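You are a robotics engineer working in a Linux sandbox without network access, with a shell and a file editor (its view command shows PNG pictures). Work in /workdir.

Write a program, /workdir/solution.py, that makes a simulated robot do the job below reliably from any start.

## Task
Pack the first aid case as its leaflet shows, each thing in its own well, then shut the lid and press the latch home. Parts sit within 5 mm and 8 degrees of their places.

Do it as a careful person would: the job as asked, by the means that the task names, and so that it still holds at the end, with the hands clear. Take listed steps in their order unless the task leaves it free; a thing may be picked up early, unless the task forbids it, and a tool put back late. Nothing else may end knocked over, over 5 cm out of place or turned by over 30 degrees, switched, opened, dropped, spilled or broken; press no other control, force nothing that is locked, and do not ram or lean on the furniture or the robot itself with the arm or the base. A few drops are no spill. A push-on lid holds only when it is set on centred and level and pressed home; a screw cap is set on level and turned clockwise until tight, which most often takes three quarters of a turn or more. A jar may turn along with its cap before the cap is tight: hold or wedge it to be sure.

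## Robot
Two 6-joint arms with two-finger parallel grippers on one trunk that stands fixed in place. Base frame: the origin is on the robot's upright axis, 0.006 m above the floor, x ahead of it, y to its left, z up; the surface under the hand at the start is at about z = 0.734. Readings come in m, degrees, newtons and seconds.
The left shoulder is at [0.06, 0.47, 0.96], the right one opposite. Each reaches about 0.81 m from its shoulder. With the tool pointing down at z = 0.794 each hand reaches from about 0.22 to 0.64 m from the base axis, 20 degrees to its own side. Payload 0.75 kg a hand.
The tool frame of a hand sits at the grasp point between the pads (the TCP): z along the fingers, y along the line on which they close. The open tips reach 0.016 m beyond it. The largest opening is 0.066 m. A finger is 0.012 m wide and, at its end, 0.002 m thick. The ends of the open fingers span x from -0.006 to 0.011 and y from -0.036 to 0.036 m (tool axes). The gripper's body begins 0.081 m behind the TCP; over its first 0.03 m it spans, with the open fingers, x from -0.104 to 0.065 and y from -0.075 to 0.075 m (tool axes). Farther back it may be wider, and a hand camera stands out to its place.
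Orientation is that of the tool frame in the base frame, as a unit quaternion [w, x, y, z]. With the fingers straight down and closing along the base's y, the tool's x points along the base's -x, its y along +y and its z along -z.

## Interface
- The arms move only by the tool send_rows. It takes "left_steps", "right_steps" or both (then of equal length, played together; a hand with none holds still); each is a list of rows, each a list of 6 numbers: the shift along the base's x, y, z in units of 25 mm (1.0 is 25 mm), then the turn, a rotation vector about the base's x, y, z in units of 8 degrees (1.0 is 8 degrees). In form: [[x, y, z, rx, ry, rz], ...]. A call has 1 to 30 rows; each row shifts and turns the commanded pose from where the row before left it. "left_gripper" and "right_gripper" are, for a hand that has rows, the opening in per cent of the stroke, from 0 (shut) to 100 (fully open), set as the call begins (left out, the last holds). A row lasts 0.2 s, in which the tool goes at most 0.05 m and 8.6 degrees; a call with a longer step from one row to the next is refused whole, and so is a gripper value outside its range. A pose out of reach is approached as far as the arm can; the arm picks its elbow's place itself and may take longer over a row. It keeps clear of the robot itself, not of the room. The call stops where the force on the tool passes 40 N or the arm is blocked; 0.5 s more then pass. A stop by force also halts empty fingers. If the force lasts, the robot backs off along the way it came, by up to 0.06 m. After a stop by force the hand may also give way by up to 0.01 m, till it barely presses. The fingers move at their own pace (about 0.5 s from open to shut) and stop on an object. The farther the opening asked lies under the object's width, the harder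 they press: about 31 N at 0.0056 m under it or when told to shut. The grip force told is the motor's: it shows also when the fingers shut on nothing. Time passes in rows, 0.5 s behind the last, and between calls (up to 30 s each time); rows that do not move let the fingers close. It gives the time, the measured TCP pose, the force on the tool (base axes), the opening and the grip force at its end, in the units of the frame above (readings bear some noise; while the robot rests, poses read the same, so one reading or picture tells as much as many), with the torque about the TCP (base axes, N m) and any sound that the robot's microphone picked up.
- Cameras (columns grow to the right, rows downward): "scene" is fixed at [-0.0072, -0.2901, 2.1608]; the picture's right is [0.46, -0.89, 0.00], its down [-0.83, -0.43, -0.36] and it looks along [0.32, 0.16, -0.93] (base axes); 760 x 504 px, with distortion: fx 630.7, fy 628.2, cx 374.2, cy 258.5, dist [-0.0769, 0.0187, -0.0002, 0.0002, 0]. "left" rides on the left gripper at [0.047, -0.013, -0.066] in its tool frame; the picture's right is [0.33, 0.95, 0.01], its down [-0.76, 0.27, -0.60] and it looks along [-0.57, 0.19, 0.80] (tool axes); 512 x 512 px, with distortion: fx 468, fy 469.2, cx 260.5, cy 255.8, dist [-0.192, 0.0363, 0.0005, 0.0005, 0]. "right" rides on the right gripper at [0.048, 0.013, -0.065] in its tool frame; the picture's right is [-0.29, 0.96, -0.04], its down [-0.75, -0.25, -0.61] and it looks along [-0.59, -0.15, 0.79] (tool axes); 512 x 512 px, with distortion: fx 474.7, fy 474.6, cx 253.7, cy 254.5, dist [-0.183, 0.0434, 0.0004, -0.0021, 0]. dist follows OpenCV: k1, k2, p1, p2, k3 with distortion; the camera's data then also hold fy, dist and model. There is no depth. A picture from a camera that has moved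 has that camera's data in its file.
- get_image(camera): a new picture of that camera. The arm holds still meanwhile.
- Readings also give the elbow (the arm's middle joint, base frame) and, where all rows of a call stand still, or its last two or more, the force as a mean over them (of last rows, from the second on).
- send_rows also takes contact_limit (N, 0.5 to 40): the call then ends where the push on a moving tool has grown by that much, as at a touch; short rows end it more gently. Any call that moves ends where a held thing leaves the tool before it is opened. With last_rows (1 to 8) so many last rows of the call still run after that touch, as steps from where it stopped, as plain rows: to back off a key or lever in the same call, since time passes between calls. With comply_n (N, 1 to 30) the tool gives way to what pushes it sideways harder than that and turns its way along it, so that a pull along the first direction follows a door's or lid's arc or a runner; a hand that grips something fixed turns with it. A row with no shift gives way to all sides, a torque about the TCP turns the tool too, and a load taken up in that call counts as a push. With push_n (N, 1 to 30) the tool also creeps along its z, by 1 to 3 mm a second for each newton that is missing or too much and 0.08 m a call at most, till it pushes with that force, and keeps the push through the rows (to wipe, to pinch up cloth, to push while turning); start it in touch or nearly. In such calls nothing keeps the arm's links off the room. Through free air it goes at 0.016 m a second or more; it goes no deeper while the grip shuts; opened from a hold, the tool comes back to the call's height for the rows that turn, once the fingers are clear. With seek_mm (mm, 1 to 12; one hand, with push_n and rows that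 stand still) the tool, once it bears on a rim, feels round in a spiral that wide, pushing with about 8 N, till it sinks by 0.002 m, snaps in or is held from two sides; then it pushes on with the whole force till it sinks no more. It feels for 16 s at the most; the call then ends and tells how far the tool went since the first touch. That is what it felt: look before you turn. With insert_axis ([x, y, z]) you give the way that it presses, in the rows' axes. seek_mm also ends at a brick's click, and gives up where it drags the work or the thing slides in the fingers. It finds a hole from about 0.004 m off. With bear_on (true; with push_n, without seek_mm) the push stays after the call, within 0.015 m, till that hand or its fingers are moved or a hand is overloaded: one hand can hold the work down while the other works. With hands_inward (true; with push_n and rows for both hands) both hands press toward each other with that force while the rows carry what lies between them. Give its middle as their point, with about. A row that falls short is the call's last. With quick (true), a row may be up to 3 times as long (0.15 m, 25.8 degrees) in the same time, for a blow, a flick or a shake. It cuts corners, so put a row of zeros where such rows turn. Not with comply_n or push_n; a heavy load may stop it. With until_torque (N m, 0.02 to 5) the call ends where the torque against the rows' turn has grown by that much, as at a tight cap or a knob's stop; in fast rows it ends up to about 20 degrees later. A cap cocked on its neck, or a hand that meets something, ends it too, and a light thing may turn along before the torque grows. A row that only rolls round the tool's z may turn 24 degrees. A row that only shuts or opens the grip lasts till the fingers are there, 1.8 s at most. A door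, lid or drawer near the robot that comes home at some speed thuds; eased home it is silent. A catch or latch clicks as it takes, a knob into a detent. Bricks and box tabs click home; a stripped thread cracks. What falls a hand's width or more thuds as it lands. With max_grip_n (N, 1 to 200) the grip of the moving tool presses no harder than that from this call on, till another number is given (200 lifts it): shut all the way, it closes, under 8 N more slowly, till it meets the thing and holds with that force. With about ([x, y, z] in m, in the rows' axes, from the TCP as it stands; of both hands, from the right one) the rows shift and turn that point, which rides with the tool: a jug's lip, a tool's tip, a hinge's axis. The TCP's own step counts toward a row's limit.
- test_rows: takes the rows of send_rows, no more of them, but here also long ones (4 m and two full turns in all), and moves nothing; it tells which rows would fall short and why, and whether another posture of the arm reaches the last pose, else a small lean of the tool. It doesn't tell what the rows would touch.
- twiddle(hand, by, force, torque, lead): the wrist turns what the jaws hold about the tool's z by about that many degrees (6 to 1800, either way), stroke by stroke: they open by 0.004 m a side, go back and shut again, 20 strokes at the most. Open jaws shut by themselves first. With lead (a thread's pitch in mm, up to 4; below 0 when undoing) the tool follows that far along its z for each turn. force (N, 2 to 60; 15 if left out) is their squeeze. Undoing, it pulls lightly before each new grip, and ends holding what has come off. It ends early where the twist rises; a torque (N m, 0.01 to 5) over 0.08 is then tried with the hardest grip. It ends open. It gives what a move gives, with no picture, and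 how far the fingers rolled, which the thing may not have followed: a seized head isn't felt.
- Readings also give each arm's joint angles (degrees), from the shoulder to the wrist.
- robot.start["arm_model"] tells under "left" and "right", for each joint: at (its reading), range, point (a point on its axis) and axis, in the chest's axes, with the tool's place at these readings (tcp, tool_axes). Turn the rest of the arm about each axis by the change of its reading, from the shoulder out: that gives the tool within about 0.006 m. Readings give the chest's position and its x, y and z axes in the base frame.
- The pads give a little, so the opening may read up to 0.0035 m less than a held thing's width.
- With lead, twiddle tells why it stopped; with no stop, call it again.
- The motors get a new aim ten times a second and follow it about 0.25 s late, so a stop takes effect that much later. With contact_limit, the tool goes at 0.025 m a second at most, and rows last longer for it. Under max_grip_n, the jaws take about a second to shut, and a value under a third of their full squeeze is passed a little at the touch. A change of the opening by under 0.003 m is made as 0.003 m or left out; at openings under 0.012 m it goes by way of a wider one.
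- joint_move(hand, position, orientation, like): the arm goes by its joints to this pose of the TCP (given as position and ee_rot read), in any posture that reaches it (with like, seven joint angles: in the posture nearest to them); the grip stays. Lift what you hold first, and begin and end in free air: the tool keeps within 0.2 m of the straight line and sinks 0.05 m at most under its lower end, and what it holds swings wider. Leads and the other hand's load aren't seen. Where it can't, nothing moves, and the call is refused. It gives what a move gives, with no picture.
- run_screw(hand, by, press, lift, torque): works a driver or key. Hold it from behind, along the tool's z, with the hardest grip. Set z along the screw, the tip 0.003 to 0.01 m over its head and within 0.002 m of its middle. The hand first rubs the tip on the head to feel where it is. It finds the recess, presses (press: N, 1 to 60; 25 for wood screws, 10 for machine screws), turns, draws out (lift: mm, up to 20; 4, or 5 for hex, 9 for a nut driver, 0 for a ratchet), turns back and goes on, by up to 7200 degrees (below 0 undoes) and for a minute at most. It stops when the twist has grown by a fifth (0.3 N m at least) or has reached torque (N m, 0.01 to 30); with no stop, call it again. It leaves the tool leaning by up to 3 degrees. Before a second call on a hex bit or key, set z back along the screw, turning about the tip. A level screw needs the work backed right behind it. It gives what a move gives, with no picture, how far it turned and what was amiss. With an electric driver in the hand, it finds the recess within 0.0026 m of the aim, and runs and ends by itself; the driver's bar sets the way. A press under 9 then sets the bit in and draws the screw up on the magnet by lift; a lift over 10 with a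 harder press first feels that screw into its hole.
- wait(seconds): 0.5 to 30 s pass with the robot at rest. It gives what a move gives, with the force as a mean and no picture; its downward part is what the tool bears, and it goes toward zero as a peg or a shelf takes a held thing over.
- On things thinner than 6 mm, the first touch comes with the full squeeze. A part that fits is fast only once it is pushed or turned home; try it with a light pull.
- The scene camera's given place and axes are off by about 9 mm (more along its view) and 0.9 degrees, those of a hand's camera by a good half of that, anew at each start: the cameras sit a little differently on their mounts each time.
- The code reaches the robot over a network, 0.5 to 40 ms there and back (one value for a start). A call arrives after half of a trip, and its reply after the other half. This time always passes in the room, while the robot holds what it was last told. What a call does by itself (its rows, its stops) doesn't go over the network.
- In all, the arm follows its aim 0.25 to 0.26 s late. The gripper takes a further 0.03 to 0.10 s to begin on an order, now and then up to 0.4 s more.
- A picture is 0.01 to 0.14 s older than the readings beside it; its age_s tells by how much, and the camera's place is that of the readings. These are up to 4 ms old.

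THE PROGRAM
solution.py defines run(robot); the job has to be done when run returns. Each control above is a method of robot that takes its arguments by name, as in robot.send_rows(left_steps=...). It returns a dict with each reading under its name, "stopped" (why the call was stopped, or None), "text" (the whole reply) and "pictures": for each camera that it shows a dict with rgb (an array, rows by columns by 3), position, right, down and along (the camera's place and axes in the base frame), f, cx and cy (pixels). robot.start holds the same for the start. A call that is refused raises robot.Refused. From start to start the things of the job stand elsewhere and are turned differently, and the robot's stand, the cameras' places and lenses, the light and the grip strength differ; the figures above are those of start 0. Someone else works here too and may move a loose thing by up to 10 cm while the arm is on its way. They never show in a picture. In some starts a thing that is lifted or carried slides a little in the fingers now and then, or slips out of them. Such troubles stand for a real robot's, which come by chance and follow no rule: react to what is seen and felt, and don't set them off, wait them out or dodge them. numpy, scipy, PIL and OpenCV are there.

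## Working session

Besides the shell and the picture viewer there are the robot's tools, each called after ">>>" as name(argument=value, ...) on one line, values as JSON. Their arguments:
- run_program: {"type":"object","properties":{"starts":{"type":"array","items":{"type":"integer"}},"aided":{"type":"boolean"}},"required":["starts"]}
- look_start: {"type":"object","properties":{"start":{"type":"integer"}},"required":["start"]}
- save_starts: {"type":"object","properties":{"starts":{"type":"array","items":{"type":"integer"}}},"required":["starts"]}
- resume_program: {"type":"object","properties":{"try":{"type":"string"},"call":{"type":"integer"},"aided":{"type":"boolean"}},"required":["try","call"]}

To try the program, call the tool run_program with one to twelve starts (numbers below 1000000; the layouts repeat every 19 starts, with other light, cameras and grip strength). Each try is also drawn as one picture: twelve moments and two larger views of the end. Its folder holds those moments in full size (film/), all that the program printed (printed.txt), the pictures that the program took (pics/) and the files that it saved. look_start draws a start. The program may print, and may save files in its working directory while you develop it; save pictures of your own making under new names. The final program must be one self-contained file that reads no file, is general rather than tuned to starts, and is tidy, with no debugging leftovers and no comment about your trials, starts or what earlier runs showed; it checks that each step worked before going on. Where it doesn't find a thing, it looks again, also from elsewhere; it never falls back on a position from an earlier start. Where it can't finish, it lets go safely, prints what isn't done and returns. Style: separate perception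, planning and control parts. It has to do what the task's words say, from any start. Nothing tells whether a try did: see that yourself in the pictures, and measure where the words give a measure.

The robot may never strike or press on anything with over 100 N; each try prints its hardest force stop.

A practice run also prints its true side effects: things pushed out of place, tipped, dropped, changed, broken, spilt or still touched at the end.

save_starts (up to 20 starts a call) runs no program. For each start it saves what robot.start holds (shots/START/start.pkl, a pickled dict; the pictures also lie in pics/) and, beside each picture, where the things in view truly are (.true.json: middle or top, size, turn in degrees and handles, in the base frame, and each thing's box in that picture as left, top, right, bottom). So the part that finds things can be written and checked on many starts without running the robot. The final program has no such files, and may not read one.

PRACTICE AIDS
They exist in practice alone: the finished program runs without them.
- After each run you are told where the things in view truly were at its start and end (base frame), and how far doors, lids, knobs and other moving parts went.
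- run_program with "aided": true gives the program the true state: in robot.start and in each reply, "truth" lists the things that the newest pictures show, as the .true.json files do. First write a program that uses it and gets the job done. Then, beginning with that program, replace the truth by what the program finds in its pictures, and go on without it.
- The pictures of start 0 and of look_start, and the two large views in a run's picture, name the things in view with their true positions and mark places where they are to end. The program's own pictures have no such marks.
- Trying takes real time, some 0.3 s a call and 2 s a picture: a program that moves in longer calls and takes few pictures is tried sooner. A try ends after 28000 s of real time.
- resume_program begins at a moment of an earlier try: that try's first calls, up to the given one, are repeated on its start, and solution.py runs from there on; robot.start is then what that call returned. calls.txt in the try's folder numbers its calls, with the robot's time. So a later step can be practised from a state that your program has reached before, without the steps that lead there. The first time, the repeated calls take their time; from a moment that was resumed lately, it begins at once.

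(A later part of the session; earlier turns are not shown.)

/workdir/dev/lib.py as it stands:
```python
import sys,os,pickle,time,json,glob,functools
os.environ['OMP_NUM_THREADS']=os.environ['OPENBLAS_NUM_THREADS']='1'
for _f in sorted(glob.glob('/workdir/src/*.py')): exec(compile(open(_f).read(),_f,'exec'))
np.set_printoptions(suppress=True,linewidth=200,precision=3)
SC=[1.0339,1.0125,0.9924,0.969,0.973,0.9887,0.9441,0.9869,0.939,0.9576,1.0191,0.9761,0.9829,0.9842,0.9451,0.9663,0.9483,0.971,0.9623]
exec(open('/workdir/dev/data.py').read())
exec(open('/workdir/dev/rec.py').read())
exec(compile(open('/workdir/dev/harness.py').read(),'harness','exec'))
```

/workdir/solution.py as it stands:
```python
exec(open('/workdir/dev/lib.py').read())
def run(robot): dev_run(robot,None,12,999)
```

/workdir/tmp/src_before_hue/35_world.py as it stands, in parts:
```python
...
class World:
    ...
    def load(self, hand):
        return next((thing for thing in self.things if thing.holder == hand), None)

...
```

```bash
cd /workdir && cat src/70_job.py
```

```text
PARKED = np.array([14, -20, 85, 0, 110, 0]) * DEG
ON_TABLE, TUMBLED = doubt(4, 4, 0.4, 0.3, 0.3, 6), doubt(5, 5, 5, 10, 10, 10)
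IN_GRIP, CANTED, SLIPPED = doubt(1.5, 0.6, 1.5, 2, 3, 2), doubt(2, 1, 2, 3, 5, 3), doubt(5, 0.5, 5, 1.5, 8, 1.5)


class Hands:
    """Moves the two arms about and looks at things with them."""

    def __init__(self, robot, world, motion, eyes):
        self.world, self.motion, self.eyes = world, motion, eyes
        self.arms = {hand: Arm(robot, world, hand) for hand in HANDS}

    def grip(self, hand, opening, squeeze=None):
        return self.arms[hand].grip(opening, squeeze)

    def slide(self, hand, tool, pace=0.02, **options):
        self.arms[hand].follow([self.motion.line(hand, self.world.tool(hand), tool)], pace, **options)

    def settle(self, hand, tool, within):
        """Go to a pose and correct what the joints' friction leaves over."""
        for attempt in range(4):
            miss = self.world.tool(hand)[:3, 3] - tool[:3, 3]
            if np.linalg.norm(miss * [1, 1, 0.4]) < within:
                break
            if attempt and np.linalg.norm(miss) > 8 * MM:
                raise Setback("something is in the hand's way")
            self.slide(hand, tool, 0.01, learning=0.6)

    def go(self, hand, q):
        route = self.motion.route(hand, q)
        if route is None:
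            raise Setback("no free way for the arm")
        self.arms[hand].follow([via[None] for via in route])

    def way_out(self, hand, tool, without=(), least=0.03, grazes=(1,)):
        body, obstacles = Body.now(self.world, hand), Obstacles.around(self.world, without)
        for graze in grazes:
            if (pose := self.motion.way_out(body, obstacles, tool, least, graze * MM)) is not None:
                return pose
        raise Setback("no room for the hand")

    def back_off(self, hand, tool, without=()):
        return shift(*self.motion.back_off(Body.now(self.world, hand), Obstacles.around(self.world, without), tool))

    def withdraw(self, hand, without=()):
        self.slide(hand, self.way_out(hand, self.world.tool(hand), without, 0.02, (1, 3, 8, 20, 100)), 0.012)

    def park(self, hand):
        if travel(self.world.joints(hand), PARKED * MIRROR[hand]) > 0.05:
            self.go(hand, PARKED * MIRROR[hand])

    def rise(self, hand):
        """Go straight up as far as there is room, to pass over whatever may stand near, and park."""
        world = self.world
        tools = shift(z=np.arange(0, world.table + 0.16 - world.tool(hand)[2, 3], 0.01)) @ world.tool(hand)
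        q = solve_joints(hand, tools)
        gap = Obstacles.around(world, arm=other_hand(hand)).clearance(Body.now(world, hand), q)
        clear = (gap >= np.minimum(gap[:1], 0.01)) & np.isfinite(self.motion.strain(hand, q)) & (travel(q, q[:1]) < 0.35)
        if clear[:3].sum() == 3:
            self.slide(hand, tools[np.logical_and.accumulate(clear)][-1])
        self.park(hand)

    def look_at(self, hand, points, distance, least=0.0, **preferences):
        """A view of the points from a good place, or None if the hand can get to none."""
        if not self.world.load(hand) and self.world.stances[hand].opening < STROKE - 4 * MM:
            self.grip(hand, STROKE)
        for q, share in self.motion.viewpoints(hand, points, distance, **preferences)[:5]:
            if share > least and self.motion.route(hand, q):
                self.go(hand, q)
                return self.eyes.take(hand)
        return None

    def look_with_either(self, hand, points, distance, **preferences):
        """A view by this hand or, failing that, by the other."""
        for seer in (hand, other_hand(hand)):
            self.park(other_hand(seer))
            if view := self.look_at(seer, points, distance, **preferences):
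                return view
        return None


class Survey:
    """Finds out where everything is, and how the arms err."""

    def __init__(self, world, hands, eyes, finder):
        self.world, self.hands, self.eyes, self.finder = world, hands, eyes, finder

    def take_stock(self):
        """Find whatever has not been found yet or has gone astray."""
        world = self.world
        views = [] if world.leaflet else self.begin()
        for thing in [thing for thing in world.things if thing.astray]:
            for hand in HANDS:
                self.hands.rise(hand)
            (self.find_case_again if thing.kind is CASE else self.find_again)(thing)
        self.search(views)
        world.unknown = 0.0

    def begin(self):
        """Find the case, the table and the leaflet; gives the views taken on the way."""
        world, views = self.world, []
        world.things = []
        for hand in HANDS:
            self.hands.slide(hand, shift(z=max(1.15 - world.tool(hand)[2, 3], 0.01)) @ world.tool(hand))
        for hand in HANDS:
            self.hands.park(hand)
        area = np.mgrid[0.27:0.8:0.035, -0.78:0.6:0.035, 0:1].reshape(3, -1).T + (world.table + 0.015) * Z
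        for y, hand in itertools.product((0, -0.2, 0.2, -0.4, 0.4), HANDS):
            self.hands.park(other_hand(hand))
            patch = area[np.linalg.norm(area[:, :2] - area[:, :2].mean(0) - (0, y), axis=1) < 0.25]
            if view := self.hands.look_at(hand, patch, 0.45, effort=0.05):
                views.append(view)
                if self.finder.things([CASE], [view], doubt(10, 10, 0.3, 0.1, 0.1, 5)):
                    break
        else:
            raise Setback("the case is nowhere to be seen", 10)
        world.loosen(world.first(CASE), doubt(40, 40, 0, 0, 0, 6))
        self.eyes.confirm(view, world.first(CASE))
        for hand in (view.hand, other_hand(view.hand)):
            views += self.calibrate(hand)
        list(self.sweep(area, views, 0.45, 8))
        self.finder.desk(views)
        self.finder.leaflet(views)
        world.unknown = 0.125
        return views

    def calibrate(self, hand):
        """Look at the case with the wrist turned in many ways."""
        case, views, good = self.world.first(CASE), [], 0
        for roll in (0, 70, 140, -70, -140, -30, 30, 100, -100):
            near = np.array([45, 0, 70, 0, 90, roll]) * DEG * MIRROR[hand]
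            view = self.hands.look_at(hand, self.world.points(case), 0.38, near=near, effort=1.0)
            if view:
                views.append(view)
                good += bool(self.eyes.confirm(view, case))
            if good == 5:
                break
        self.hands.park(hand)
        return views

    def sweep(self, area, views, distance, most):
        """Adds views, and yields them, till nearly all free points of the area are seen twice."""
        world = self.world
        if world.first(CASE):
            local = carry(scaled(inverse(world.within(CASE, np.eye(4))), 1), area)
            area = area[(block_distance(local - CASE_BULK.middle, CASE_BULK.blocks[0, 3:]) > 0.01) | (local[:, 2] > 0.04)]
        seen = sum((self.eyes.in_sight(view, area) for view in views), np.zeros(len(area)))
        for _ in range(most):
            wanted = np.vstack([area[seen < 2], area[seen < 1]])
            if len(wanted) < 0.03 * len(area) + 1:
                break
            left = wanted[:, 1] > -0.03
            hand = HANDS[int(left.mean() < 0.5)]
            self.hands.park(other_hand(hand))
            view = self.hands.look_at(hand, wanted[left == (hand == "left")], distance, effort=0.05)
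            if view:
                views.append(view)
                seen += self.eyes.in_sight(view, area)
                yield view

    def search(self, views):
        """Find all that is missing on the table, and make sure of each thing by a closer look."""
        world = self.world
        area = carry(shift(z=world.table + 0.015) @ world.desk, np.mgrid[-0.33:0.25:0.03, -0.58:0.59:0.03, 0:1].reshape(3, -1).T)
        behind = carry(inverse(world.leaflet[1]), area)
        area = area[(behind[:, 2] > 0) | (np.abs(behind[:, 1]) > world.leaflet[0].half[1])]
        for distance in (0.4, 0.33, 0.28, 0.28):
            self.make_sure(self.finder.things(world.missing(), views, ON_TABLE))
            if world.missing() and distance < 0.3:
                self.find_fallen(world.pose(world.first(CASE))[:3, 3])
            if not world.missing():
                return
            views = list(self.sweep(area, [], distance, 10))
        raise Setback("not found: " + ", ".join(kind.name for kind in world.missing()), 10)

    def look_around(self, points, distance):
        """Yields views of the points from four different sides."""
        places = []
        for hand in sorted(2 * HANDS):
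            self.hands.park(other_hand(hand))
            if view := self.hands.look_at(hand, points, distance, unlike=places):
                places.append(self.world.camera(view)[:3, 3])
                yield view

    def find_case_again(self, case):
        self.world.unknown = 0.3
        if not any(map(self.finder.moved_case, self.look_around(self.world.points(case), 0.45))):
            raise Setback("the case is nowhere to be seen", 10)
        case.astray, self.world.unknown = False, 0.125

    def find_again(self, thing):
        """Look for a thing around where it was; if that fails, it counts as missing."""
        world, kind = self.world, thing.kind
        place, contents = world.pose(thing)[:3, 3] * [1, 1, 0], world.contents(thing)
        world.things = [other for other in world.things if other is not thing and other not in contents]
        around = np.mgrid[-0.12:0.13:0.03, -0.12:0.13:0.03, 0:1].reshape(3, -1).T
        around = around[np.linalg.norm(around, axis=1) < 0.135] + place + (world.table + 0.015) * Z
        world.unknown = 0.125
        self.make_sure(self.finder.things([kind], list(self.sweep(around, [], 0.32, 4)), ON_TABLE))
        if kind in world.missing():
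            self.find_fallen(place)
        for other in contents:
            other.holder = world.first(kind) if other.holder is thing else other.holder
        world.things += contents * bool(world.first(kind))

    def find_fallen(self, place):
        """Look near a place for missing things that lie in or on others."""
        world, case = self.world, self.world.first(CASE)
        points = np.mgrid[-0.09:0.1:0.03, -0.09:0.1:0.03, 0:1].reshape(3, -1).T + (*place[:2], world.table + 0.08)
        views = []
        for view in self.look_around(points, 0.28):
            self.eyes.confirm(view, case)
            views.append(view)
        self.make_sure(self.finder.things(world.missing(), views, TUMBLED, place))
        for thing, seat in itertools.product(world.things, SEATS):
            if seat.kind is thing.kind and not thing.seat and seat.takes(world.pose(thing), world.seat_pose(seat)):
                world.put(thing, world.pose(thing), doubt(*seat.play), world.first(seat.holder))
                thing.seat = seat

    def make_sure(self, things):
        world, waiting = self.world, sorted(things, key=lambda thing: self.world.pose(thing)[1, 3])
        doubted = []
        while waiting:
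            first = waiting[0]
            place = world.pose(first)[:3, 3]
            group = [thing for thing in waiting if np.linalg.norm(world.pose(thing)[:3, 3] - place) < 0.15 and first not in doubted]
            hand = HANDS[int(place[1] < 0)]
            self.hands.park(other_hand(hand))
            view = self.hands.look_at(hand, np.vstack([world.points(thing, most=20) for thing in group + [first]]), 0.26)
            if view:
                self.eyes.confirm(view, world.first(CASE))
                waiting = [thing for thing in waiting if not self.eyes.certain(view, thing)]
            if first in waiting and first in doubted:
                waiting.remove(first)
                world.things.remove(first)
            doubted.append(first)


class Packer:
    """Carries out single moves of things."""

    def __init__(self, world, hands, eyes, planner):
        self.world, self.hands, self.eyes, self.planner = world, hands, eyes, planner
        self.widths = dict.fromkeys(HANDS, 0.0)  # of what each hand gripped last

    def review(self, view, thing):
        """Check the case and the loose things in a view; tells whether `thing` is where it should be."""
        world = self.world
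        others = [other for other in world.things if other is not thing and (other.holder is None or other.kind is TRAY)]
        for other in others:
            self.eyes.confirm(view, other)
        return self.eyes.confirm(view, thing)

    def seize(self, move, squeeze):
        world, hands, hand, thing = self.world, self.hands, move.hand, move.thing
        hands.park(other_hand(hand))
        planned = world.pose(thing)
        world.loosen(thing, doubt(2, 2, 0, 0, 0, 2))
        view = hands.look_at(hand, world.points(thing), 0.13 + 1.5 * thing.kind.shape.reach,
                             near=solve_joints(hand, planned @ move.grip), effort=1.0, slant=(0, 60))
        if view and self.review(view, thing) is False:
            raise lost(thing)
        obstacles = Obstacles.around(world, [thing, *move.nudged] if move.width > 0.01 else [])
        plays = np.array([12] if move.nudged else [24, 18, 12]) * MM
        plays = plays if np.allclose(move.grip, move.held) else np.array([STROKE])
        hands.grip(hand, hands.motion.opening(hand, obstacles, world.pose(thing) @ move.grip, move.width + plays))
        back = hands.back_off(hand, world.pose(thing) @ move.grip, move.nudged)
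        hands.go(hand, solve_joints(hand, hands.way_out(hand, back @ world.pose(thing) @ move.grip, move.nudged, 0.02)))
        hands.slide(hand, back @ world.pose(thing) @ move.grip, 0.012, learning=0.7)
        if self.review(self.eyes.take(hand), thing) is False:
            raise lost(thing)
        tool = world.pose(thing) @ move.grip
        tips = [carry(tool, finger_points(side, world.stances[hand].opening, [16])) for side in (-1, 1)]
        hands.settle(hand, shift(z=max(world.table + 3 * MM - np.array(tips)[..., 2].min(), 0)) @ tool, 1.3 * MM)
        self.widths[hand] = move.width
        width = hands.grip(hand, 0.0, squeeze)
        self.widths[hand] = max(width, move.width)
        if not max(move.width - (27 if thing.kind.soft else 20) * MM, MM) < width < move.width + 8 * MM:
            raise Setback(f"the grip on the {thing.kind.name} failed")

    def pick(self, move):
        world, hand, thing = self.world, move.hand, move.thing
        self.seize(move, thing.kind.squeeze)
        slip = to_step(inverse(world.tool(hand)) @ world.pose(thing) @ move.held) * [1, 0, 1, 0, 1, 0]
        world.put(thing, world.tool(hand) @ to_pose(slip) @ inverse(move.held), IN_GRIP * (1 + thing.kind.soft), hand)
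        world.gripped.add(thing.kind)
        thing.seat = None

    def slide_case(self, move):
        world, hands, hand, case = self.world, self.hands, move.hand, move.thing
        self.seize(move, 15.0 if move.width > WEDGED else CASE.squeeze)  # a hard grip aslant would tip it
        grip, before = inverse(world.pose(case)) @ world.tool(hand), world.pose(case)
        try:
            hands.slide(hand, shift(z=-MM) @ move.goal @ shift(z=(before - move.goal)[2, 3]) @ grip, 0.008, learning=0.0)
        finally:
            hands.grip(hand, move.width + PICK_PLAY)
            step = to_step(inverse(before) @ world.tool(hand) @ inverse(grip)) * [1, 1, 0, 0, 0, 1]
            world.put(case, before @ to_pose(step), doubt(7, 7, 0.3, 0.1, 0.1, 7))
        hands.slide(hand, hands.back_off(hand, world.tool(hand)) @ world.tool(hand), 0.012)
        hands.withdraw(hand)

    def canted(self, view, thing):
        """Whether a view suggests that a held thing has turned in the jaws; if so, its pose is doubted."""
        suspect = not thing.kind.soft and self.eyes.has_moved(view, thing, CANTED)
        self.world.loosen(thing, suspect * CANTED)
        return suspect

    def inspect_load(self, hand):
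        """Measure with the hand's own camera how the held thing sits in the fingers."""
        world, arm, thing = self.world, self.hands.arms[hand], self.world.load(hand)
        view = self.eyes.take(hand)
        world.loosen(thing, doubt(0.7, 0.2, 0.7, 0.4, 1.5, 0.4))
        canted = self.canted(view, thing)
        if seen := self.review(view, thing):
            world.loosen(thing, (canted or thing.kind is TRAY) * CANTED / 2)
        else:
            world.loosen(thing, SLIPPED)
            if seen := self.eyes.confirm(view, thing):
                world.loosen(thing, SLIPPED)
        if not arm.holds() or not (seen or arm.presses()):
            world.put(thing, world.pose(thing), ON_TABLE)
            raise lost(thing)

    def witness(self, hand, seat, enough):
        """Let the other hand look at the held thing from the side, till its foot's place is known well enough."""
        world, thing, holder = self.world, self.world.load(hand), self.world.first(seat.holder)
        foot = np.r_[inverse(world.pose(thing))[:3, 2] * -seat.kind.rests[seat.rest][2, 3], 1]
        world.loosen(thing, thing.kind.soft * doubt(1, 1, 1, 2, 2, 1))
        for _ in range(1 + 2 * thing.kind.soft):
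            spread = world.uncertainty(lambda state: (inverse(world.pose(holder, state)) @ world.pose(thing, state) @ foot)[:, :2])
            sizes, axes = np.linalg.eigh(spread)
            if np.sqrt(sizes[1]) < enough:
                break
            points = np.vstack([world.points(thing, most=50), world.points(world.first(CASE), most=15)])
            arc = np.arange(0, 181, 30)[:, None] * DEG
            blind = points.mean(0) + np.cos(arc) * (world.pose(holder)[:3, :2] @ axes[:, 1]) + np.sin(arc) * Z
            view = self.hands.look_at(other_hand(hand), points, 0.22, 0.1, slant=(25, 80), rises=(-0.05, 0.0, 0.05),
                                      effort=0.05, unlike=blind)
            if view:
                self.canted(view, thing)
                if self.review(view, thing) is False:
                    world.loosen(thing, 2 * IN_GRIP)
                    self.eyes.confirm(view, thing)

    def measure_load(self, hand, seat, enough):
        """Tells how far the held thing turns out to have shifted in the fingers."""
        thing = self.world.load(hand)
        before = self.world.in_hand(thing)
        self.inspect_load(hand)
        if seat:
            self.witness(hand, seat, enough)
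        return offset(thing.kind, before, self.world.in_hand(thing))

    def place(self, move):
        world, hands, hand, thing, goal = self.world, self.hands, move.hand, move.thing, move.goal
        seat = goal if isinstance(goal, Seat) else None

        def holder():
            return world.holder_pose(seat) if seat else shift(z=world.table)

        def aim(lift):
            return shift(z=lift) @ holder() @ target @ inverse(world.in_hand(thing))

        hands.withdraw(hand, move.nudged)
        self.inspect_load(hand)
        for attempt in range(5):
            pose = self.planner.placing(thing, move.width, goal)
            if pose is None:
                raise Setback(f"the {thing.kind.name} sits badly in the fingers")
            target, lift = inverse(holder()) @ pose, 0.012
            if seat:
                bottom = world.points(thing, world.seat_pose(seat))[:, 2].min()
                lift = max(bottom + seat.depth * MM * world.scale - world.points(thing, pose)[:, 2].min() + 0.006, 0.0)
            hands.park(other_hand(hand))
            hands.go(hand, solve_joints(hand, hands.way_out(hand, aim(lift), least=0.02)))
            if self.measure_load(hand, seat, 2.5 * MM) > 3 * MM and attempt < 2:
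                continue
            hands.park(other_hand(hand))
            entry = world.tool(hand)[:3, 3] - aim(lift)[:3, 3]
            for part in (0.8, 0.3, 0.0)[int(np.linalg.norm(entry) < 0.05):]:
                hands.slide(hand, shift(*part * entry * [part, part, 1]) @ aim(lift), 0.012, learning=0.7)
            if seat:
                self.measure_load(hand, seat, (0.45 + 0.2 * seat.play[0]) * MM)
            if hands.motion.reaches(hand, np.array([aim(lift), aim(0.0)])):
                hands.settle(hand, aim(lift), (0.8 if seat else 5) * MM)
                if self.lower(hand, aim, lift, holder()[:3, 0] * (seat.sidestep * MM if seat else 0)):
                    break
                hands.slide(hand, aim(lift), 0.01)
            hands.park(other_hand(hand))
            hands.withdraw(hand)
        else:
            raise Setback(f"the {thing.kind.name} won't go in")
        self.let_go(move, seat)

    def lower(self, hand, aim, lift, sidestep):
        """Lower the held thing by stages; tells whether it went all the way."""
        height = (lift - 0.02 + 2 * np.linalg.norm(sidestep)) * (lift > 0.028)
        self.hands.slide(hand, aim(height), 0.006, learning=0.0)
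        self.inspect_load(hand)
        if self.world.tool(hand)[2, 3] - aim(height)[2, 3] > max(0.4 * (lift - height), 5 * MM):
            return False
        if sidestep.any():
            self.hands.slide(hand, shift(*sidestep) @ aim(height), 0.006, learning=0.0)
        if height:
            self.hands.slide(hand, shift(*sidestep / 2) @ aim(0.0), 0.008, learning=0.0)
        return not height or self.world.tool(hand)[2, 3] - aim(0.0)[2, 3] < 7 * MM

    def let_go(self, move, seat):
        world, hands, hand, thing = self.world, self.hands, move.hand, move.thing
        pose = world.pose(thing)
        obstacles, openings = Obstacles.around(world), move.width + thing.kind.release + np.array([11, 7, 3, 0]) * MM
        opening = hands.grip(hand, hands.motion.opening(hand, obstacles, world.tool(hand), openings))
        ideal = (world.seat_pose(seat) if seat else move.goal) @ thing.kind.symmetry
        ideal = ideal[np.argmin(np.linalg.norm(ideal - pose, axis=(1, 2)))]
        world.put(thing, ideal, doubt(2.5, 2.5, 2.5, 3, 3, 3) if seat else ON_TABLE, seat and world.first(seat.holder))
        if opening < move.width + 3 * MM:
            hands.slide(hand, shift(z=0.01) @ world.tool(hand), 0.006, learning=0.0)
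            hands.grip(hand, hands.motion.opening(hand, obstacles, world.tool(hand), openings + 4 * MM))
        hands.park(other_hand(hand))
        hands.slide(hand, hands.back_off(hand, world.tool(hand)) @ world.tool(hand), 0.012)
        hands.withdraw(hand)

    def verify(self, move):
        thing = move.thing
        for _ in range(2):
            view = self.hands.look_with_either(move.hand, self.world.points(thing), 0.15 + 1.5 * thing.kind.shape.reach)
            if view and self.review(view, thing):
                return
        raise lost(thing)

    def verify_seat(self, hand, thing, seat):
        """Weigh, in one view or more, whether the thing sits in its seat or askew."""
        world, views = self.world, []
        ideal = scaled(seat.pose, world.scale)
        for _ in range(3):
            view = self.hands.look_with_either(hand, world.points(thing), 0.14 + 1.5 * thing.kind.shape.reach, slant=(10, 45),
                                               unlike=[world.camera(view)[:3, 3] for view in views])
            if not view:
                break
            views.append(view)
            related = self.review(view, thing.holder) or len(views) > 1
            seated, _ = self.eyes.suppose(views, thing, ideal, doubt(*seat.play))
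            free, pose = self.eyes.suppose(views, thing, ideal, doubt(4, 4, 5, 5, 5, 5))
            close = seat.takes(pose, ideal)
            if related and seated > max(seat.proof, free * (0.8 if close or len(views) > 1 else 1)):
                world.put(thing, world.seat_pose(seat), doubt(*seat.play), thing.holder)
                self.eyes.confirm(view, thing)
                thing.seat = seat
                return
        if not views or free < (seat.proof - 0.02 if close else 0.35):
            raise lost(thing)
        world.put(thing, world.holder_pose(seat) @ pose, doubt(1, 1, 1, 1, 1, 1), thing.holder)
        if not close:
            raise Setback(f"the {thing.kind.name} sits askew")
        thing.seat = seat

    def free(self, hand):
        """After a setback: put down what the hand holds, and bring it out into the open."""
        world, hands, thing = self.world, self.hands, self.world.load(hand)
        width = self.widths[hand]
        if thing:
            self.inspect_load(hand)
            for rests in (thing.kind.rests[:1], thing.kind.rests):
                spots = self.planner.spots(thing, Obstacles.around(world), rests)
                goal = self.planner.placing(thing, width, spots) if len(spots) else None
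                if goal is not None:
                    move = Move(thing, hand, None, None, width, goal, 0.0)
                    self.place(move)
                    return self.verify(move)
            raise Setback(f"there is no place to put the {thing.kind.name} down")
        astray = [thing for thing in world.things if thing.astray and thing.kind is not CASE]
        obstacles = Obstacles.around(world, astray)
        if hands.arms[hand].gripped is not None:
            hands.grip(hand, hands.motion.opening(hand, obstacles, world.tool(hand), width + np.array([16, 12, 8]) * MM))
        if obstacles.clearance(Body.now(world, hand), world.joints(hand)[None])[0] < 0.015:
            hands.withdraw(hand, astray)

    def carry_out(self, move):
        if move.thing.kind is CASE:
            self.slide_case(move)
        else:
            self.pick(move)
            self.place(move)
        if isinstance(move.goal, Seat):
            self.verify_seat(move.hand, move.thing, move.goal)
        else:
            self.verify(move)
```

```bash
cd /workdir && (timeout 550 python3 dev/t_find.py runs/045_* runs/044_* 2>&1 | tail -30); cat dev/lg.sh; cat dev/stub.sh
```

```text
045_start226 17 found 13 24 wrong ['white'] white:-1 reel:31 sali:44 | bad yello:49 tray:44 yello:43
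045_start233 17 found 13 24 wrong [] long:46 long:47 short:47 | bad purpl:50 purpl:50 yello:42
045_start236 17 found 13 24 wrong ['white'] white:-1 pot:19 reel:31 | bad yello:48 yello:48 purpl:48
045_start237 19 found 13 27 wrong [] short:44 reel:44 reel:45 | bad yello:50 yello:49 tray:45
045_start242 19 found 13 26 wrong [] reel:45 pot:47 long:48 | bad yello:48 tray:41 tray:41
045_start244 17 found 13 24 wrong [] sali:36 short:44 reel:45 | bad tray:45 yello:44 tray:43
044_start205 19 found 13 24 wrong [] long:41 short:46 purpl:47 | bad yello:46 yello:45 tray:40
044_start206 17 found 11 25 wrong [] purpl:-1 long:-1 sali:26 | bad yello:45 yello:44 tray:39
044_start207 17 found 12 24 wrong ['tray'] anti:-1 tray:-1 reel:39 | bad yello:53 yello:51 purpl:41
044_start208 19 found 13 24 wrong [] reel:39 short:45 long:48 | bad yello:55 purpl:53 purpl:53
044_start213 18 found 13 24 wrong [] pot:27 sali:41 reel:45 | bad purpl:56 purpl:56 yello:51
044_start218 19 found 12 24 wrong [] long:-1 pot:42 long:49 | bad purpl:51 yello:48 tray:44
#!/bin/bash
# lg.sh DIR from to [kind]: compact log between two calls
awk -v a=$2 -v b=$3 -v k="$4" '{n=substr($1,2)+0; if(n>=a&&n<=b&&$2!="PIC"&&($3!="sc"||$2==k)) print}' /workdir/runs/$1/log.txt | sed -E 's/ \| [-0-9. ]+ F / F/; s/  +/ /g; s/\. / /g; s/\.\]/]/; s/\[ /[/; s/w 0\.0/w/' | cut -c1-130
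#!/bin/bash
# stub.sh [DIR CALL [MOVES]]
cat > /workdir/solution.py <<E
exec(open('/workdir/dev/lib.py').read())
def run(robot): dev_run(robot,$([ -n "$1" ] && echo "('$1',$2)" || echo None),${PAT:-12},${3:-999})
E
```

```bash
cd /workdir && cat dev/t_find.py; cat dev/lib.py; diff -r src tmp/src_before_hue | head -60
```

```text
exec(open('/workdir/dev/lib.py').read())
def survey_of(d):
    V=[]
    for n,w,v,o in views_of(d):
        if w.leaflet: break
        v.picture._smooth=None; V.append(v)
    g={v.hand:v.picture.gain for v in V}
    for v in V: v.picture.gain=g[v.hand]
    s=int(d.split('start')[1]); true=[(KINDS[t['name']],item_pose(t,s)) for t in truths(s) if t['name'] in KINDS]
    c=[p for k,p in true if k is CASE][0]; A=shift(*(w.pose(w.first(CASE))-c)[:3,3]); true=[(k,A@p) for k,p in true]
    w.things=w.all(CASE); return w,V,true
@hook(Finder,'_try')
def _(old,s,kind,*a):
    r=old(s,kind,*a); s.trials=getattr(s,'trials',[])+[(*r,kind)]; return r
if __name__=='__main__':
  for d in sys.argv[1:]:
    d=d.split('/')[-1]; w,V,true=survey_of(d); F=Finder(w,Eyes(None,w)); t0=time.time()
    found=F.things([s.kind for s in SEATS],V,ON_TABLE)
    off=lambda kk,q:min([offset(kk,p,q) for k,p in true if k is kk],default=0)
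    print(d,len(V),'found',len(found),round(time.time()-t0),'wrong',[short(t.kind) for t in found if off(t.kind,w.pose(t))>.022],end=' ')
    good=[(short(k),round(max([m for m,q,kk in F.trials if kk is k and offset(k,p,q)<.022],default=-.01)*100)) for k,p in true if k is not CASE]
    bad=sorted([(round(m*100),short(kk)) for m,q,kk in F.trials if off(kk,q)>.022])[::-1][:3]
    print(*[f'{a}:{b}' for a,b in sorted(good,key=lambda g:g[1])[:3]],'| bad',*[f'{b}:{a}' for a,b in bad],flush=True)
import sys,os,pickle,time,json,glob,functools
os.environ['OMP_NUM_THREADS']=os.environ['OPENBLAS_NUM_THREADS']='1'
for _f in sorted(glob.glob('/workdir/src/*.py')): exec(compile(open(_f).read(),_f,'exec'))
np.set_printoptions(suppress=True,linewidth=200,precision=3)
SC=[1.0339,1.0125,0.9924,0.969,0.973,0.9887,0.9441,0.9869,0.939,0.9576,1.0191,0.9761,0.9829,0.9842,0.9451,0.9663,0.9483,0.971,0.9623]
exec(open('/workdir/dev/data.py').read())
exec(open('/workdir/dev/rec.py').read())
exec(compile(open('/workdir/dev/harness.py').read(),'harness','exec'))
diff -r src/10_shape.py tmp/src_before_hue/10_shape.py
8c8
< BROWN, RED, GREEN, PAPER = (165, 95, 48), (215, 70, 70), (45, 150, 85), (232, 226, 212)
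---
> BROWN, RED, GREEN, PAPER = (165, 100, 40), (215, 70, 55), (45, 150, 85), (232, 226, 212)
diff -r src/30_edges.py tmp/src_before_hue/30_edges.py
13,17c13,15
<     """How far a chroma lies from the wanted one, which may be paled by shade or glare and a little off in hue."""
<     across, size = wanted[..., ::-1] * np.float32([-1, 1]), (wanted ** 2).sum(-1, keepdims=True) + 1e-6
<     part = np.clip((seen * wanted).sum(-1, keepdims=True) / size, 0.5, 1.25)
<     hue = np.clip((seen * across).sum(-1, keepdims=True) / size, -0.2 * part, 0.2 * part)
<     return np.linalg.norm(seen - part * wanted - hue * across, axis=-1)
---
>     """How far a chroma lies from the wanted one, which shade and glare may have paled."""
>     part = np.clip((seen * wanted).sum(-1) / ((wanted ** 2).sum(-1) + 1e-6), 0.5, 1.25)
>     return np.linalg.norm(seen - part[..., None] * wanted, axis=-1)
diff -r src/40_find.py tmp/src_before_hue/40_find.py
5c5
<                     [(0.28, -0.28, 0.070), (0.62, -0.75, 0.160)], [(0.45, -0.01, 0.100), (1.30, 0.00, 0.270)],
---
>                     [(0.28, -0.28, 0.070), (0.55, -0.80, 0.150)], [(0.45, -0.03, 0.100), (1.30, -0.10, 0.200)],
```

```bash
cd /workdir && dev/lg.sh 045_start226 655 740 | head -110
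```

```text
[655] load shift (-0.0 -0.0 0.0 | 0.0 -0.2 0.0)
[655] witness shift 0.0 0.0 0.0 | 0.0 0.0 0.0
[656] move l settle by 0.1 1.0 0.4 miss -0.1 -0.2 -0.3 F[17 -20 -3] w364 
[657] move l lower by 0.1 0.2 -22.3 miss -0.8 -0.7 1.5 F[-8 10 5] w364 
[658] load shift (0.0 0.0 0.0 | 0.0 -0.1 0.0)
[658] release at -1.0 0.6 2.2 0.3 tilt 30.7
[659] grip l 49.2 -> 49.3 0.1 
[660] move l let_go by 1.5 6.5 24.1 miss 0.1 -0.3 -0.5 F[10 -12 -4] w493 
[661] move l withdraw by 0.0 0.0 20.0 miss 0.8 -0.0 -1.5 F[-2 1 -8] w493 
[662] grip l 66.0 -> 65.9 0.0 
[664] suppose 1 0.74 -0.5 0.7 1.6 0.2
[664] suppose 1 0.75 -0.4 0.9 2.4 0.2
[664] DONE reel l seat c2 [-0.5 0.7 1.6 / 0.2] TRUE reel -1,1,1/0 ''
[667] grip l 66.0 -> 65.9 0.1 
[668] move l approach by 9.0 81.8 -59.3 miss -0.5 1.4 0.6 F[9 -4 -0] w659 
[670] move l approach by 14.1 -9.2 -37.5 miss 0.1 0.3 -1.1 F[-7 5 2] w659 
[672] move l close by 199.2 -41.3 -91.4 miss -1.3 1.3 -0.6 F[-13 3 4] w659 
[673] move l shut_lid by 50.7 -11.0 7.3 miss -0.7 0.3 -0.1 F[-15 4 4] w659 
[674] move l withdraw by 0.0 -0.0 20.0 miss 0.3 0.3 0.5 F[16 -5 -7] w659 
[677] grip l 0.0 -> 0.7 0.1 
[678] move l approach by -62.7 -44.7 -31.9 miss -0.4 1.2 -1.0 F[-13 17 -4] w007 
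[680] move l approach by 0.6 -0.9 -29.6 miss 0.3 0.1 0.1 F[4 -3 5] w007 
[681] move l press_latch by -0.4 -0.1 -14.6 miss -0.6 0.3 -0.2 F[6 -7 10] w007 
[689] grip r 0.0 -> 0.0 0.0 
[690] move r approach by 212.4 404.0 -305.1 miss -0.8 0.0 1.8 F[-21 -13 3] w 
[692] move r approach by -1.8 2.9 -31.9 miss -0.9 0.3 1.6 F[-21 -12 4] w 
[693] move r close by -17.5 3.6 -32.6 miss 1.4 -1.5 -2.0 F[22 13 -8] w 
[701] move r press_latch by 11.3 4.6 -5.7 miss -1.6 -3.4 -17.7 F[-20 -11 5] w 
[702] move r withdraw by 10.6 -10.6 26.0 miss -3.0 -2.4 -18.6 F[2 2 -8] w 
[703] move l press_latch by -1.5 2.4 15.5 miss 2.6 -3.2 20.8 F[-5 6 -6] w 
[703] SETBACK stopped in row 1 (right hand): the force on the tool passed its limit at 40 N (the readings are from after the stop)
[705] grip l 66.0 -> 65.9 0.0 
[708] grip l 0.0 -> 0.0 0.9 
[710] move l approach by -122.7 -71.4 1.4 miss 3.8 -3.3 36.9 F[8 -8 -2] w 
[712] move l approach by -3.8 3.3 -66.9 miss -0.0 -0.9 15.9 F[3 -2 6] w 
[713] move l press_latch by -0.0 0.9 -30.4 miss -0.7 -2.0 16.0 F[3 -4 5] w 
[717] grip r 0.0 -> 0.0 0.0 
[719] move r approach by 204.1 404.6 -321.2 miss 0.2 0.2 2.3 F[-20 -13 1] w 
[721] move r approach by -7.6 5.5 -41.2 miss 0.2 0.0 2.4 F[4 2 4] w 
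[722] move r close by -9.3 1.9 -7.2 miss -0.5 -0.6 -1.5 F[25 17 -7] w 
[730] move r press_latch by 25.2 -2.6 -5.1 miss 0.7 -0.4 -0.4 F[-22 -14 3] w 
[731] move r withdraw by 10.6 -10.6 26.0 miss 0.6 0.1 2.4 F[9 7 -6] w 
[732] move l press_latch by 0.7 2.0 11.7 miss 0.4 -1.2 12.9 F[5 -4 -6] w 
[733] move l withdraw by 0.0 -0.0 20.0 miss 0.4 -2.1 16.2 F[-1 1 -7] w 
[736] grip l 66.0 -> 65.9 0.1 
[740] grip l 0.0 -> 0.0 4.2 
```

```bash
cd /workdir && sed 's#/workdir/src/#/workdir/tmp/src_before_hue/#' dev/lib.py > tmp/lib_old.py && sed 's#/workdir/dev/lib.py#/workdir/tmp/lib_old.py#' dev/t_find.py > tmp/t_find_old.py && (timeout 550 python3 tmp/t_find_old.py runs/045_start226 runs/045_start236 runs/044_start206 runs/044_start207 runs/044_start218 2>&1 | tail -30)
```

```text
045_start226 17 found 13 23 wrong ['white'] white:-1 reel:29 sali:43 | bad yello:48 tray:43 tray:43
045_start236 17 found 13 23 wrong [] pot:21 reel:30 sali:35 | bad yello:47 yello:47 purpl:46
044_start206 17 found 12 26 wrong [] purpl:-1 sali:36 pot:42 | bad yello:43 yello:43 tray:39
044_start207 17 found 12 24 wrong ['tray'] anti:-1 tray:-1 reel:39 | bad yello:51 yello:50 purpl:41
044_start218 19 found 12 26 wrong [] long:-1 pot:41 long:48 | bad purpl:49 tray:43 tray:43
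```

```bash
cd /workdir && cat dev/rec.py | head -60; sed -n '695,704p' runs/045_start226/calls.txt | cut -c1-400
```

```text
class Recorder:
    """wraps the robot and logs every call (pictures as png bytes)"""
    def __init__(s,r):
        s.r=r; s.start=r.start; s.Refused=r.Refused; s.f=open('rec.pkl','wb'); s.n=0; s.truth=None; pickle.dump(('start',{},s.pack(r.start)),s.f)
    def pack(s,o):
        o=dict(o); o['pictures']={c:{**p,'rgb':cv2.imencode('.png',p['rgb'],[cv2.IMWRITE_PNG_COMPRESSION,1])[1]} for c,p in (o.get('pictures') or {}).items()}; return o
    def note(s,name,data): pickle.dump(('note',name,data),s.f); s.f.flush()
    def __getattr__(s,name):
        def call(**kw):
            o=getattr(s.r,name)(**kw); s.n+=1; s.truth=o.get('truth') if name=='get_image' else s.truth; pickle.dump((name,kw,s.pack(o)),s.f); s.f.flush(); return o
        return call
def records(d):
    f=open(f'/workdir/runs/{d}/rec.pkl','rb')
    while True:
        try: n,kw,o=pickle.load(f)
        except EOFError: return
        if n!='note':
            for p in o['pictures'].values(): p['rgb']=cv2.imdecode(p['rgb'],1)
        yield n,kw,o
def replay(d):
    """yields (world, view, note) with things started from the truth"""
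    lay=int(d.split('start')[1])%19
    class R:
        def get_image(s,camera): return s.o
    r=R()
    for n,kw,o in records(d):
        if n=='start':
            w=World(o); E=Eyes(r,w); T=truths(lay); w.state[SCALE]=SC[lay]; w.covariance[SCALE,SCALE]=1e-8; w.state[HEIGHT]=np.median([t['foot_top_z'][0] for t in T if 'foot_top_z' in t])
            for t in T:
                if t['name'] in KINDS: w.add(KINDS[t['name']],item_pose(t,lay),doubt(.5,.5,3 if t['name']==CASE.name else .3,.1,.1,1))
        elif n=='get_image': r.o=o; v=E.take(kw['camera'])
        elif n=='note': yield w,v,o
        elif 'left_position' in o:
            for h in HANDS: w.move(h,read_joints(o,h),o[h+'_width'])
def old_records(d):
    st,log=pickle.load(open(f'/workdir/runs/{d}/log.pkl','rb')); yield 'start',{},st
    for l in log:
        if l['kind']!='pic':
            if 'o' in l: yield 'send_rows',{},l['o']
        elif l['h']!='scene': yield 'get_image',dict(camera=l['h']),dict(pictures={l['h']:l['pic']}); yield 'note','view',dict(tag=l.get('tag'))
_records=records
def records(d): return _records(d) if os.path.exists(f'/workdir/runs/{d}/rec.pkl') else old_records(d)
def calibrated(d):
    """world (with truth things) and views of a run, calibrated; cached"""
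    V=[]
    for w,v,o in replay(d): V.append(v); v.picture._smooth=None
    f=f'/workdir/tmp/cal_{d}.pkl'
    if not os.path.exists(f):
        for rep in range(2):
            for v in V:
                for h in HANDS: w.forget_drift(h)
                for t in w.things:
                    if t.kind in(CASE,TRAY) or rep:
                        m=w.match(v,t)
                        if m and m.score>.4 and m.count>(300,80)[rep]: w.absorb(v,t,m)
                v.picture._smooth=None
        for h in HANDS: w.forget_drift(h)
        pickle.dump((w.state,w.covariance),open(f,'wb'))
    w.state,w.covariance=pickle.load(open(f,'rb')); return w,V
SURVEYS=[d[14:] for d in sorted(glob.glob('/workdir/runs/006_*'))]
695 1583.6 s send_rows
696 1584.3 s send_rows
697 1585.1 s send_rows
698 1585.8 s send_rows
699 1586.5 s send_rows
700 1587.4 s send_rows
701 1591.1 s send_rows
702 1592.9 s send_rows
703 1594.8 s send_rows
704 1601.4 s send_rows
```

```bash
cd /workdir && cat > tmp/t1.py <<'E'
exec(open('/workdir/dev/lib.py').read())
d=sys.argv[1]; a,b=map(int,sys.argv[2:4])
f=open(f'/workdir/runs/{d}/rec.pkl','rb'); n=-1
while True:
    try: nm,kw,o=pickle.load(f)
    except EOFError: break
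    if nm=='note': continue
    n+=1
    if a<=n<=b and nm=='send_rows':
        h='left' if 'left_steps' in kw else 'right'
        print(n,h[0],(np.sum(kw[h+'_steps'],0)[:3]*25).round(1),'L',(np.array(o['left_position'])*1000).round(1),np.round(o['left_force']),'R',(np.array(o['right_position'])*1000).round(1),np.round(o['right_force']),'CLICK' if 'click' in o['text'] else '')
        if o['stopped']: print(o['text'][:900])
E
python3 tmp/t1.py 045_start226 681 733 | cut -c1-700 | head -80
```

```text
681 l [ -0.7  -0.5 -14.5] L [421.6  23.2 886.9] [ 6. -7. 10.] R [ 296.  -409.8 1188.4] [10.  3.  6.] 
682 l [ 0.  0. -4.] L [422.   23.1 886.6] [ 8. -8. 14.] R [ 296.  -409.9 1188.5] [9. 3. 7.] 
683 l [ 0.  0. -4.] L [422.   23.2 886.5] [-1.  2. 15.] R [ 296.  -409.9 1188.5] [9. 4. 8.] 
684 l [ 0.  0. -4.] L [422.1  23.1 886.8] [ 2. -2. 18.] R [ 296.  -409.9 1188.5] [9. 2. 7.] 
685 l [ 0.  0. -4.] L [422.6  22.6 886.7] [ 2. -3. 22.] R [ 296.  -409.9 1188.5] [8. 4. 8.] 
686 l [ 0.  0. -4.] L [422.9  22.2 886.9] [ 0. -1. 25.] R [ 296.  -409.9 1188.5] [9. 3. 7.] 
687 l [ 0.  0. -4.] L [423.6  22.  886.7] [ 1.  0. 28.] R [ 296.  -409.9 1188.5] [9. 4. 8.] 
688 l [ 0.  0. -4.] L [425.   21.7 887.1] [ 1.  1. 31.] R [ 296.  -409.9 1188.5] [9. 3. 8.] 
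689 r [0. 0. 0.] L [425.1  21.4 887. ] [ 1. -0. 30.] R [ 295.  -410.8 1188.3] [7. 2. 7.] 
690 r [ 223.2  406.3 -296.6] L [424.7  21.4 886.9] [-0.  1. 29.] R [512.3  -9.7 888.5] [-21. -13.   3.] 
692 r [ -1.8   3.2 -30.6] L [424.6  21.3 886.9] [-0.  1. 29.] R [509.7  -6.3 858.2] [-21. -12.   4.] 
693 r [-14.5   5.5  -8.1] L [424.3  21.1 886.7] [-0.  1. 28.] R [494.   -3.8 824.1] [22. 13. -8.] 
694 r [-3.9  0.8  0. ] L [424.   21.  886.6] [-2.  2. 27.] R [492.3  -4.4 824.4] [23. 13. -8.] 
695 r [-3.9  0.8  0. ] L [423.9  20.9 886.5] [-2.  1. 29.] R [491.6  -5.5 824.8] [ 25.  12. -10.] 
696 r [-3.9  0.8  0. ] L [423.7  20.8 886.5] [-3.  4. 29.] R [491.1  -6.2 825.4] [ 28.  13. -10.] 
697 r [-3.9  0.8  0. ] L [423.6  20.8 886.5] [-3.  3. 30.] R [490.8  -7.4 826.4] [ 30.  14. -10.] 
698 r [-3.9  0.8  0. ] L [423.5  20.7 886.6] [-2.  3. 28.] R [490.5  -8.8 827.1] [ 33.  14. -10.] 
699 r [-3.9  0.8  0. ] L [423.5  20.7 886.6] [-3.  3. 29.] R [490.5  -9.5 827.6] [ 35.  15. -11.] 
700 r [-3.9  0.8  0. ] L [423.4  20.9 887.3] [-8.  9. -1.] R [490.7 -10.2 829.7] [-12.  -8.   2.] 
clock: 1587.4
left_position: [0.4234, 0.0209, 0.8873]
left_ee_rot: [0.033, -0.295, 0.949, -0.103]
left_force: [-8.3, 9.3, -1.2]
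left_ft_torque: [-0.3, -0.22, -0.02]
left_width: 0.0
left_gripper_force: 25.3
left_joint angles: [50.7, 41.1, 0.0, 61.3, 1.0, 65.2, 84.9]
left_elbow: [0.213, 0.283, 1.1471]
right_position: [0.4907, -0.0102, 0.8297]
right_ee_rot: [-0.49, 0.778, 0.379, 0.104]
right_force: [-12.4, -7.9, 1.7]
right_ft_torque: [-0.01, -0.11, -0.24]
right_width: 0.0
right_gripper_force: 0.1
right_joint angles: [31.7, 58.8, 0.0, 58.0, 68.6, 62.6, 125.2]
right_elbow: [0.3049, -0.319, 1.0643]
right joints allow a turn about the tool's z of: [50.0, -300.0]
chest position: [-0.0, -0.0001, 0.9603]
chest axes: [[1.0, 0.0, 0.0], [0.0, 1.0, 0.0], [0.0, 0.0, 1.0]]
stops so far: 1, the hardest at 40 N
stopped in row 1 (right hand): the force on the tool passed its limit at 40 N (the readings are
701 r [ 10.1   0.2 -29.8] L [423.3  20.9 887.3] [-5.  8. -2.] R [500.   -9.  805.6] [-20. -11.   5.] 
702 r [ 12.8 -11.6  37.8] L [423.3  20.9 887.3] [-6.  7. -1.] R [507.4 -22.  813.1] [ 2.  2. -8.] 
703 l [ 1.4 -0.5 47.4] L [424.3  19.9 923.7] [-5.  6. -6.] R [507.4 -22.  813.1] [ 2.  2. -7.] 
704 r [-223.5 -393.9  343. ] L [424.3  19.8 924. ] [-5.  6. -7.] R [ 299.2 -409.6 1189.4] [9. 3. 8.] 
705 l [0. 0. 0.] L [423.8  19.8 923.9] [-6.  5. -6.] R [ 299.1 -410.1 1189.2] [10.  4.  8.] 
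706 l [124.3  76.2  -3.2] L [547.9  95.3 934.5] [-20.   8.  -1.] R [ 299.1 -410.1 1189.2] [9. 3. 7.] 
708 l [0. 0. 0.] L [549.4  94.2 935.4] [-5.  1.  1.] R [ 299.  -410.1 1189.3] [8. 3. 8.] 
709 l [-101.3  -68.8   50.2] L [450.6  25.9 966.1] [ 13. -11.   0.] R [ 298.9 -410.1 1189.3] [9. 2. 8.] 
710 l [-24.9 -10.7   5.8] L [425.7  15.9 972.8] [ 8. -8. -2.] R [ 298.9 -410.1 1189.3] [9. 2. 9.] 
712 l [ -1.7   2.6 -76.5] L [422.5  18.8 921.2] [ 3. -2.  6.] R [ 298.9 -410.1 1189.3] [9. 3. 8.] 
713 l [ -0.3  -0.5 -14.3] L [421.9  17.7 906.8] [ 3. -4.  5.] R [ 298.9 -410.1 1189.2] [9. 3. 9.] 
714 l [ 0.  0. -4.] L [421.6  18.  903.4] [ 1. -3.  5.] R [ 298.9 -410.1 1189.2] [8. 4. 8.] 
715 l [ 0.  0. -4.] L [421.5  18.2 898.9] [ 3. -3.  5.] R [ 298.9 -410.1 1189.2] [9. 4. 8.] 
716 l [ 0.  0. -4.] L [422.1  17.8 894.3] [ 2. -2.  5.] R [ 298.9 -410.1 1189.2] [9. 4. 8.] 
717 r [0. 0. 0.] L [422.1  17.8 894.2] [ 1. -2.  5.] R [ 298.9 -410.1 1189.2] [10.  3.  8.] 
718 r [ 222.6  377.1 -280.1] L [422.1  17.8 894.2] [ 2. -0.  5.] R [514.2 -39.5 906.1] [-22. -12.   0.] 
719 r [ -6.3  30.6 -32.4] L [422.1  17.8 894.2] [ 1. -1.  5.] R [508.1  -7.7 873.5] [-20. -13.   1.] 
721 r [ -8.7   5.7 -43.2] L [422.1  17.8 894.1] [ 1. -1.  4.] R [501.3  -2.  834.6] [4. 2. 4.] 
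722 r [-4.6  4.9 23.1] L [422.1  17.8 894.1] [ 1. -2.  6.] R [491.9  -0.6 826.6] [25. 17. -7.] 
723 r [-3.9  0.8  0. ] L [422.1  17.8 894.1] [ 2. -2.  5.] R [491.   -1.4 827.6] [25. 15. -6.] 
724 r [-3.9  0.8  0. ] L [422.1  17.8 894.1] [ 2. -1.  5.] R [490.2  -2.3 829.1] [26. 15. -6.] 
725 r [-3.9  0.8  0. ] L [422.1  17.8 894.1] [ 2. -1.  4.] R [489.2  -3.7 831.5] [27. 13. -6.] 
726 r [-3.9  0.8  0. ] L [422.1  17.8 894.1] [ 2. -2.  4.] R [489.   -4.3 831.4] [28. 13. -5.] 
727 r [-3.9  0.8  0. ] L [422.1  17.8 894.1] [ 2. -0.  6.] R [486.6  -5.1 831.6] [28. 11. -4.] 
728 r [-3.9  0.8  0. ] L [422.1  17.8 894.1] [ 2. -1.  4.] R [483.5  -4.3 831.5] [27. 11. -5.] 
729 r [-3.9  0.8  0. ] L [422.1  17.8 894.1] [ 1. -1.  5.] R [474.9   0.4 831.4] [24. 12. -6.] 
730 r [ 34.3 -13.6 -28.1] L [422.1  17.8 894.1] [ 1. -1.  4.] R [500.7  -3.4 825.1] [-22. -14.   3.] 
731 r [14.1 -9.5 55.9] L [422.1  17.8 894.1] [ 1. -0.  3.] R [511.7 -13.9 854.5] [ 9.  7. -6.] 
732 l [ 1.4 -0.7 51.4] L [422.8  18.6 919.2] [ 5. -4. -6.] R [511.8 -14.  854.5] [13.  9. -6.] 
733 l [ 0.8 -0.9 37.4] L [422.7  16.1 955.5] [-1.  1. -7.] R [511.8 -14.  854.5] [13.  9. -6.] 
```

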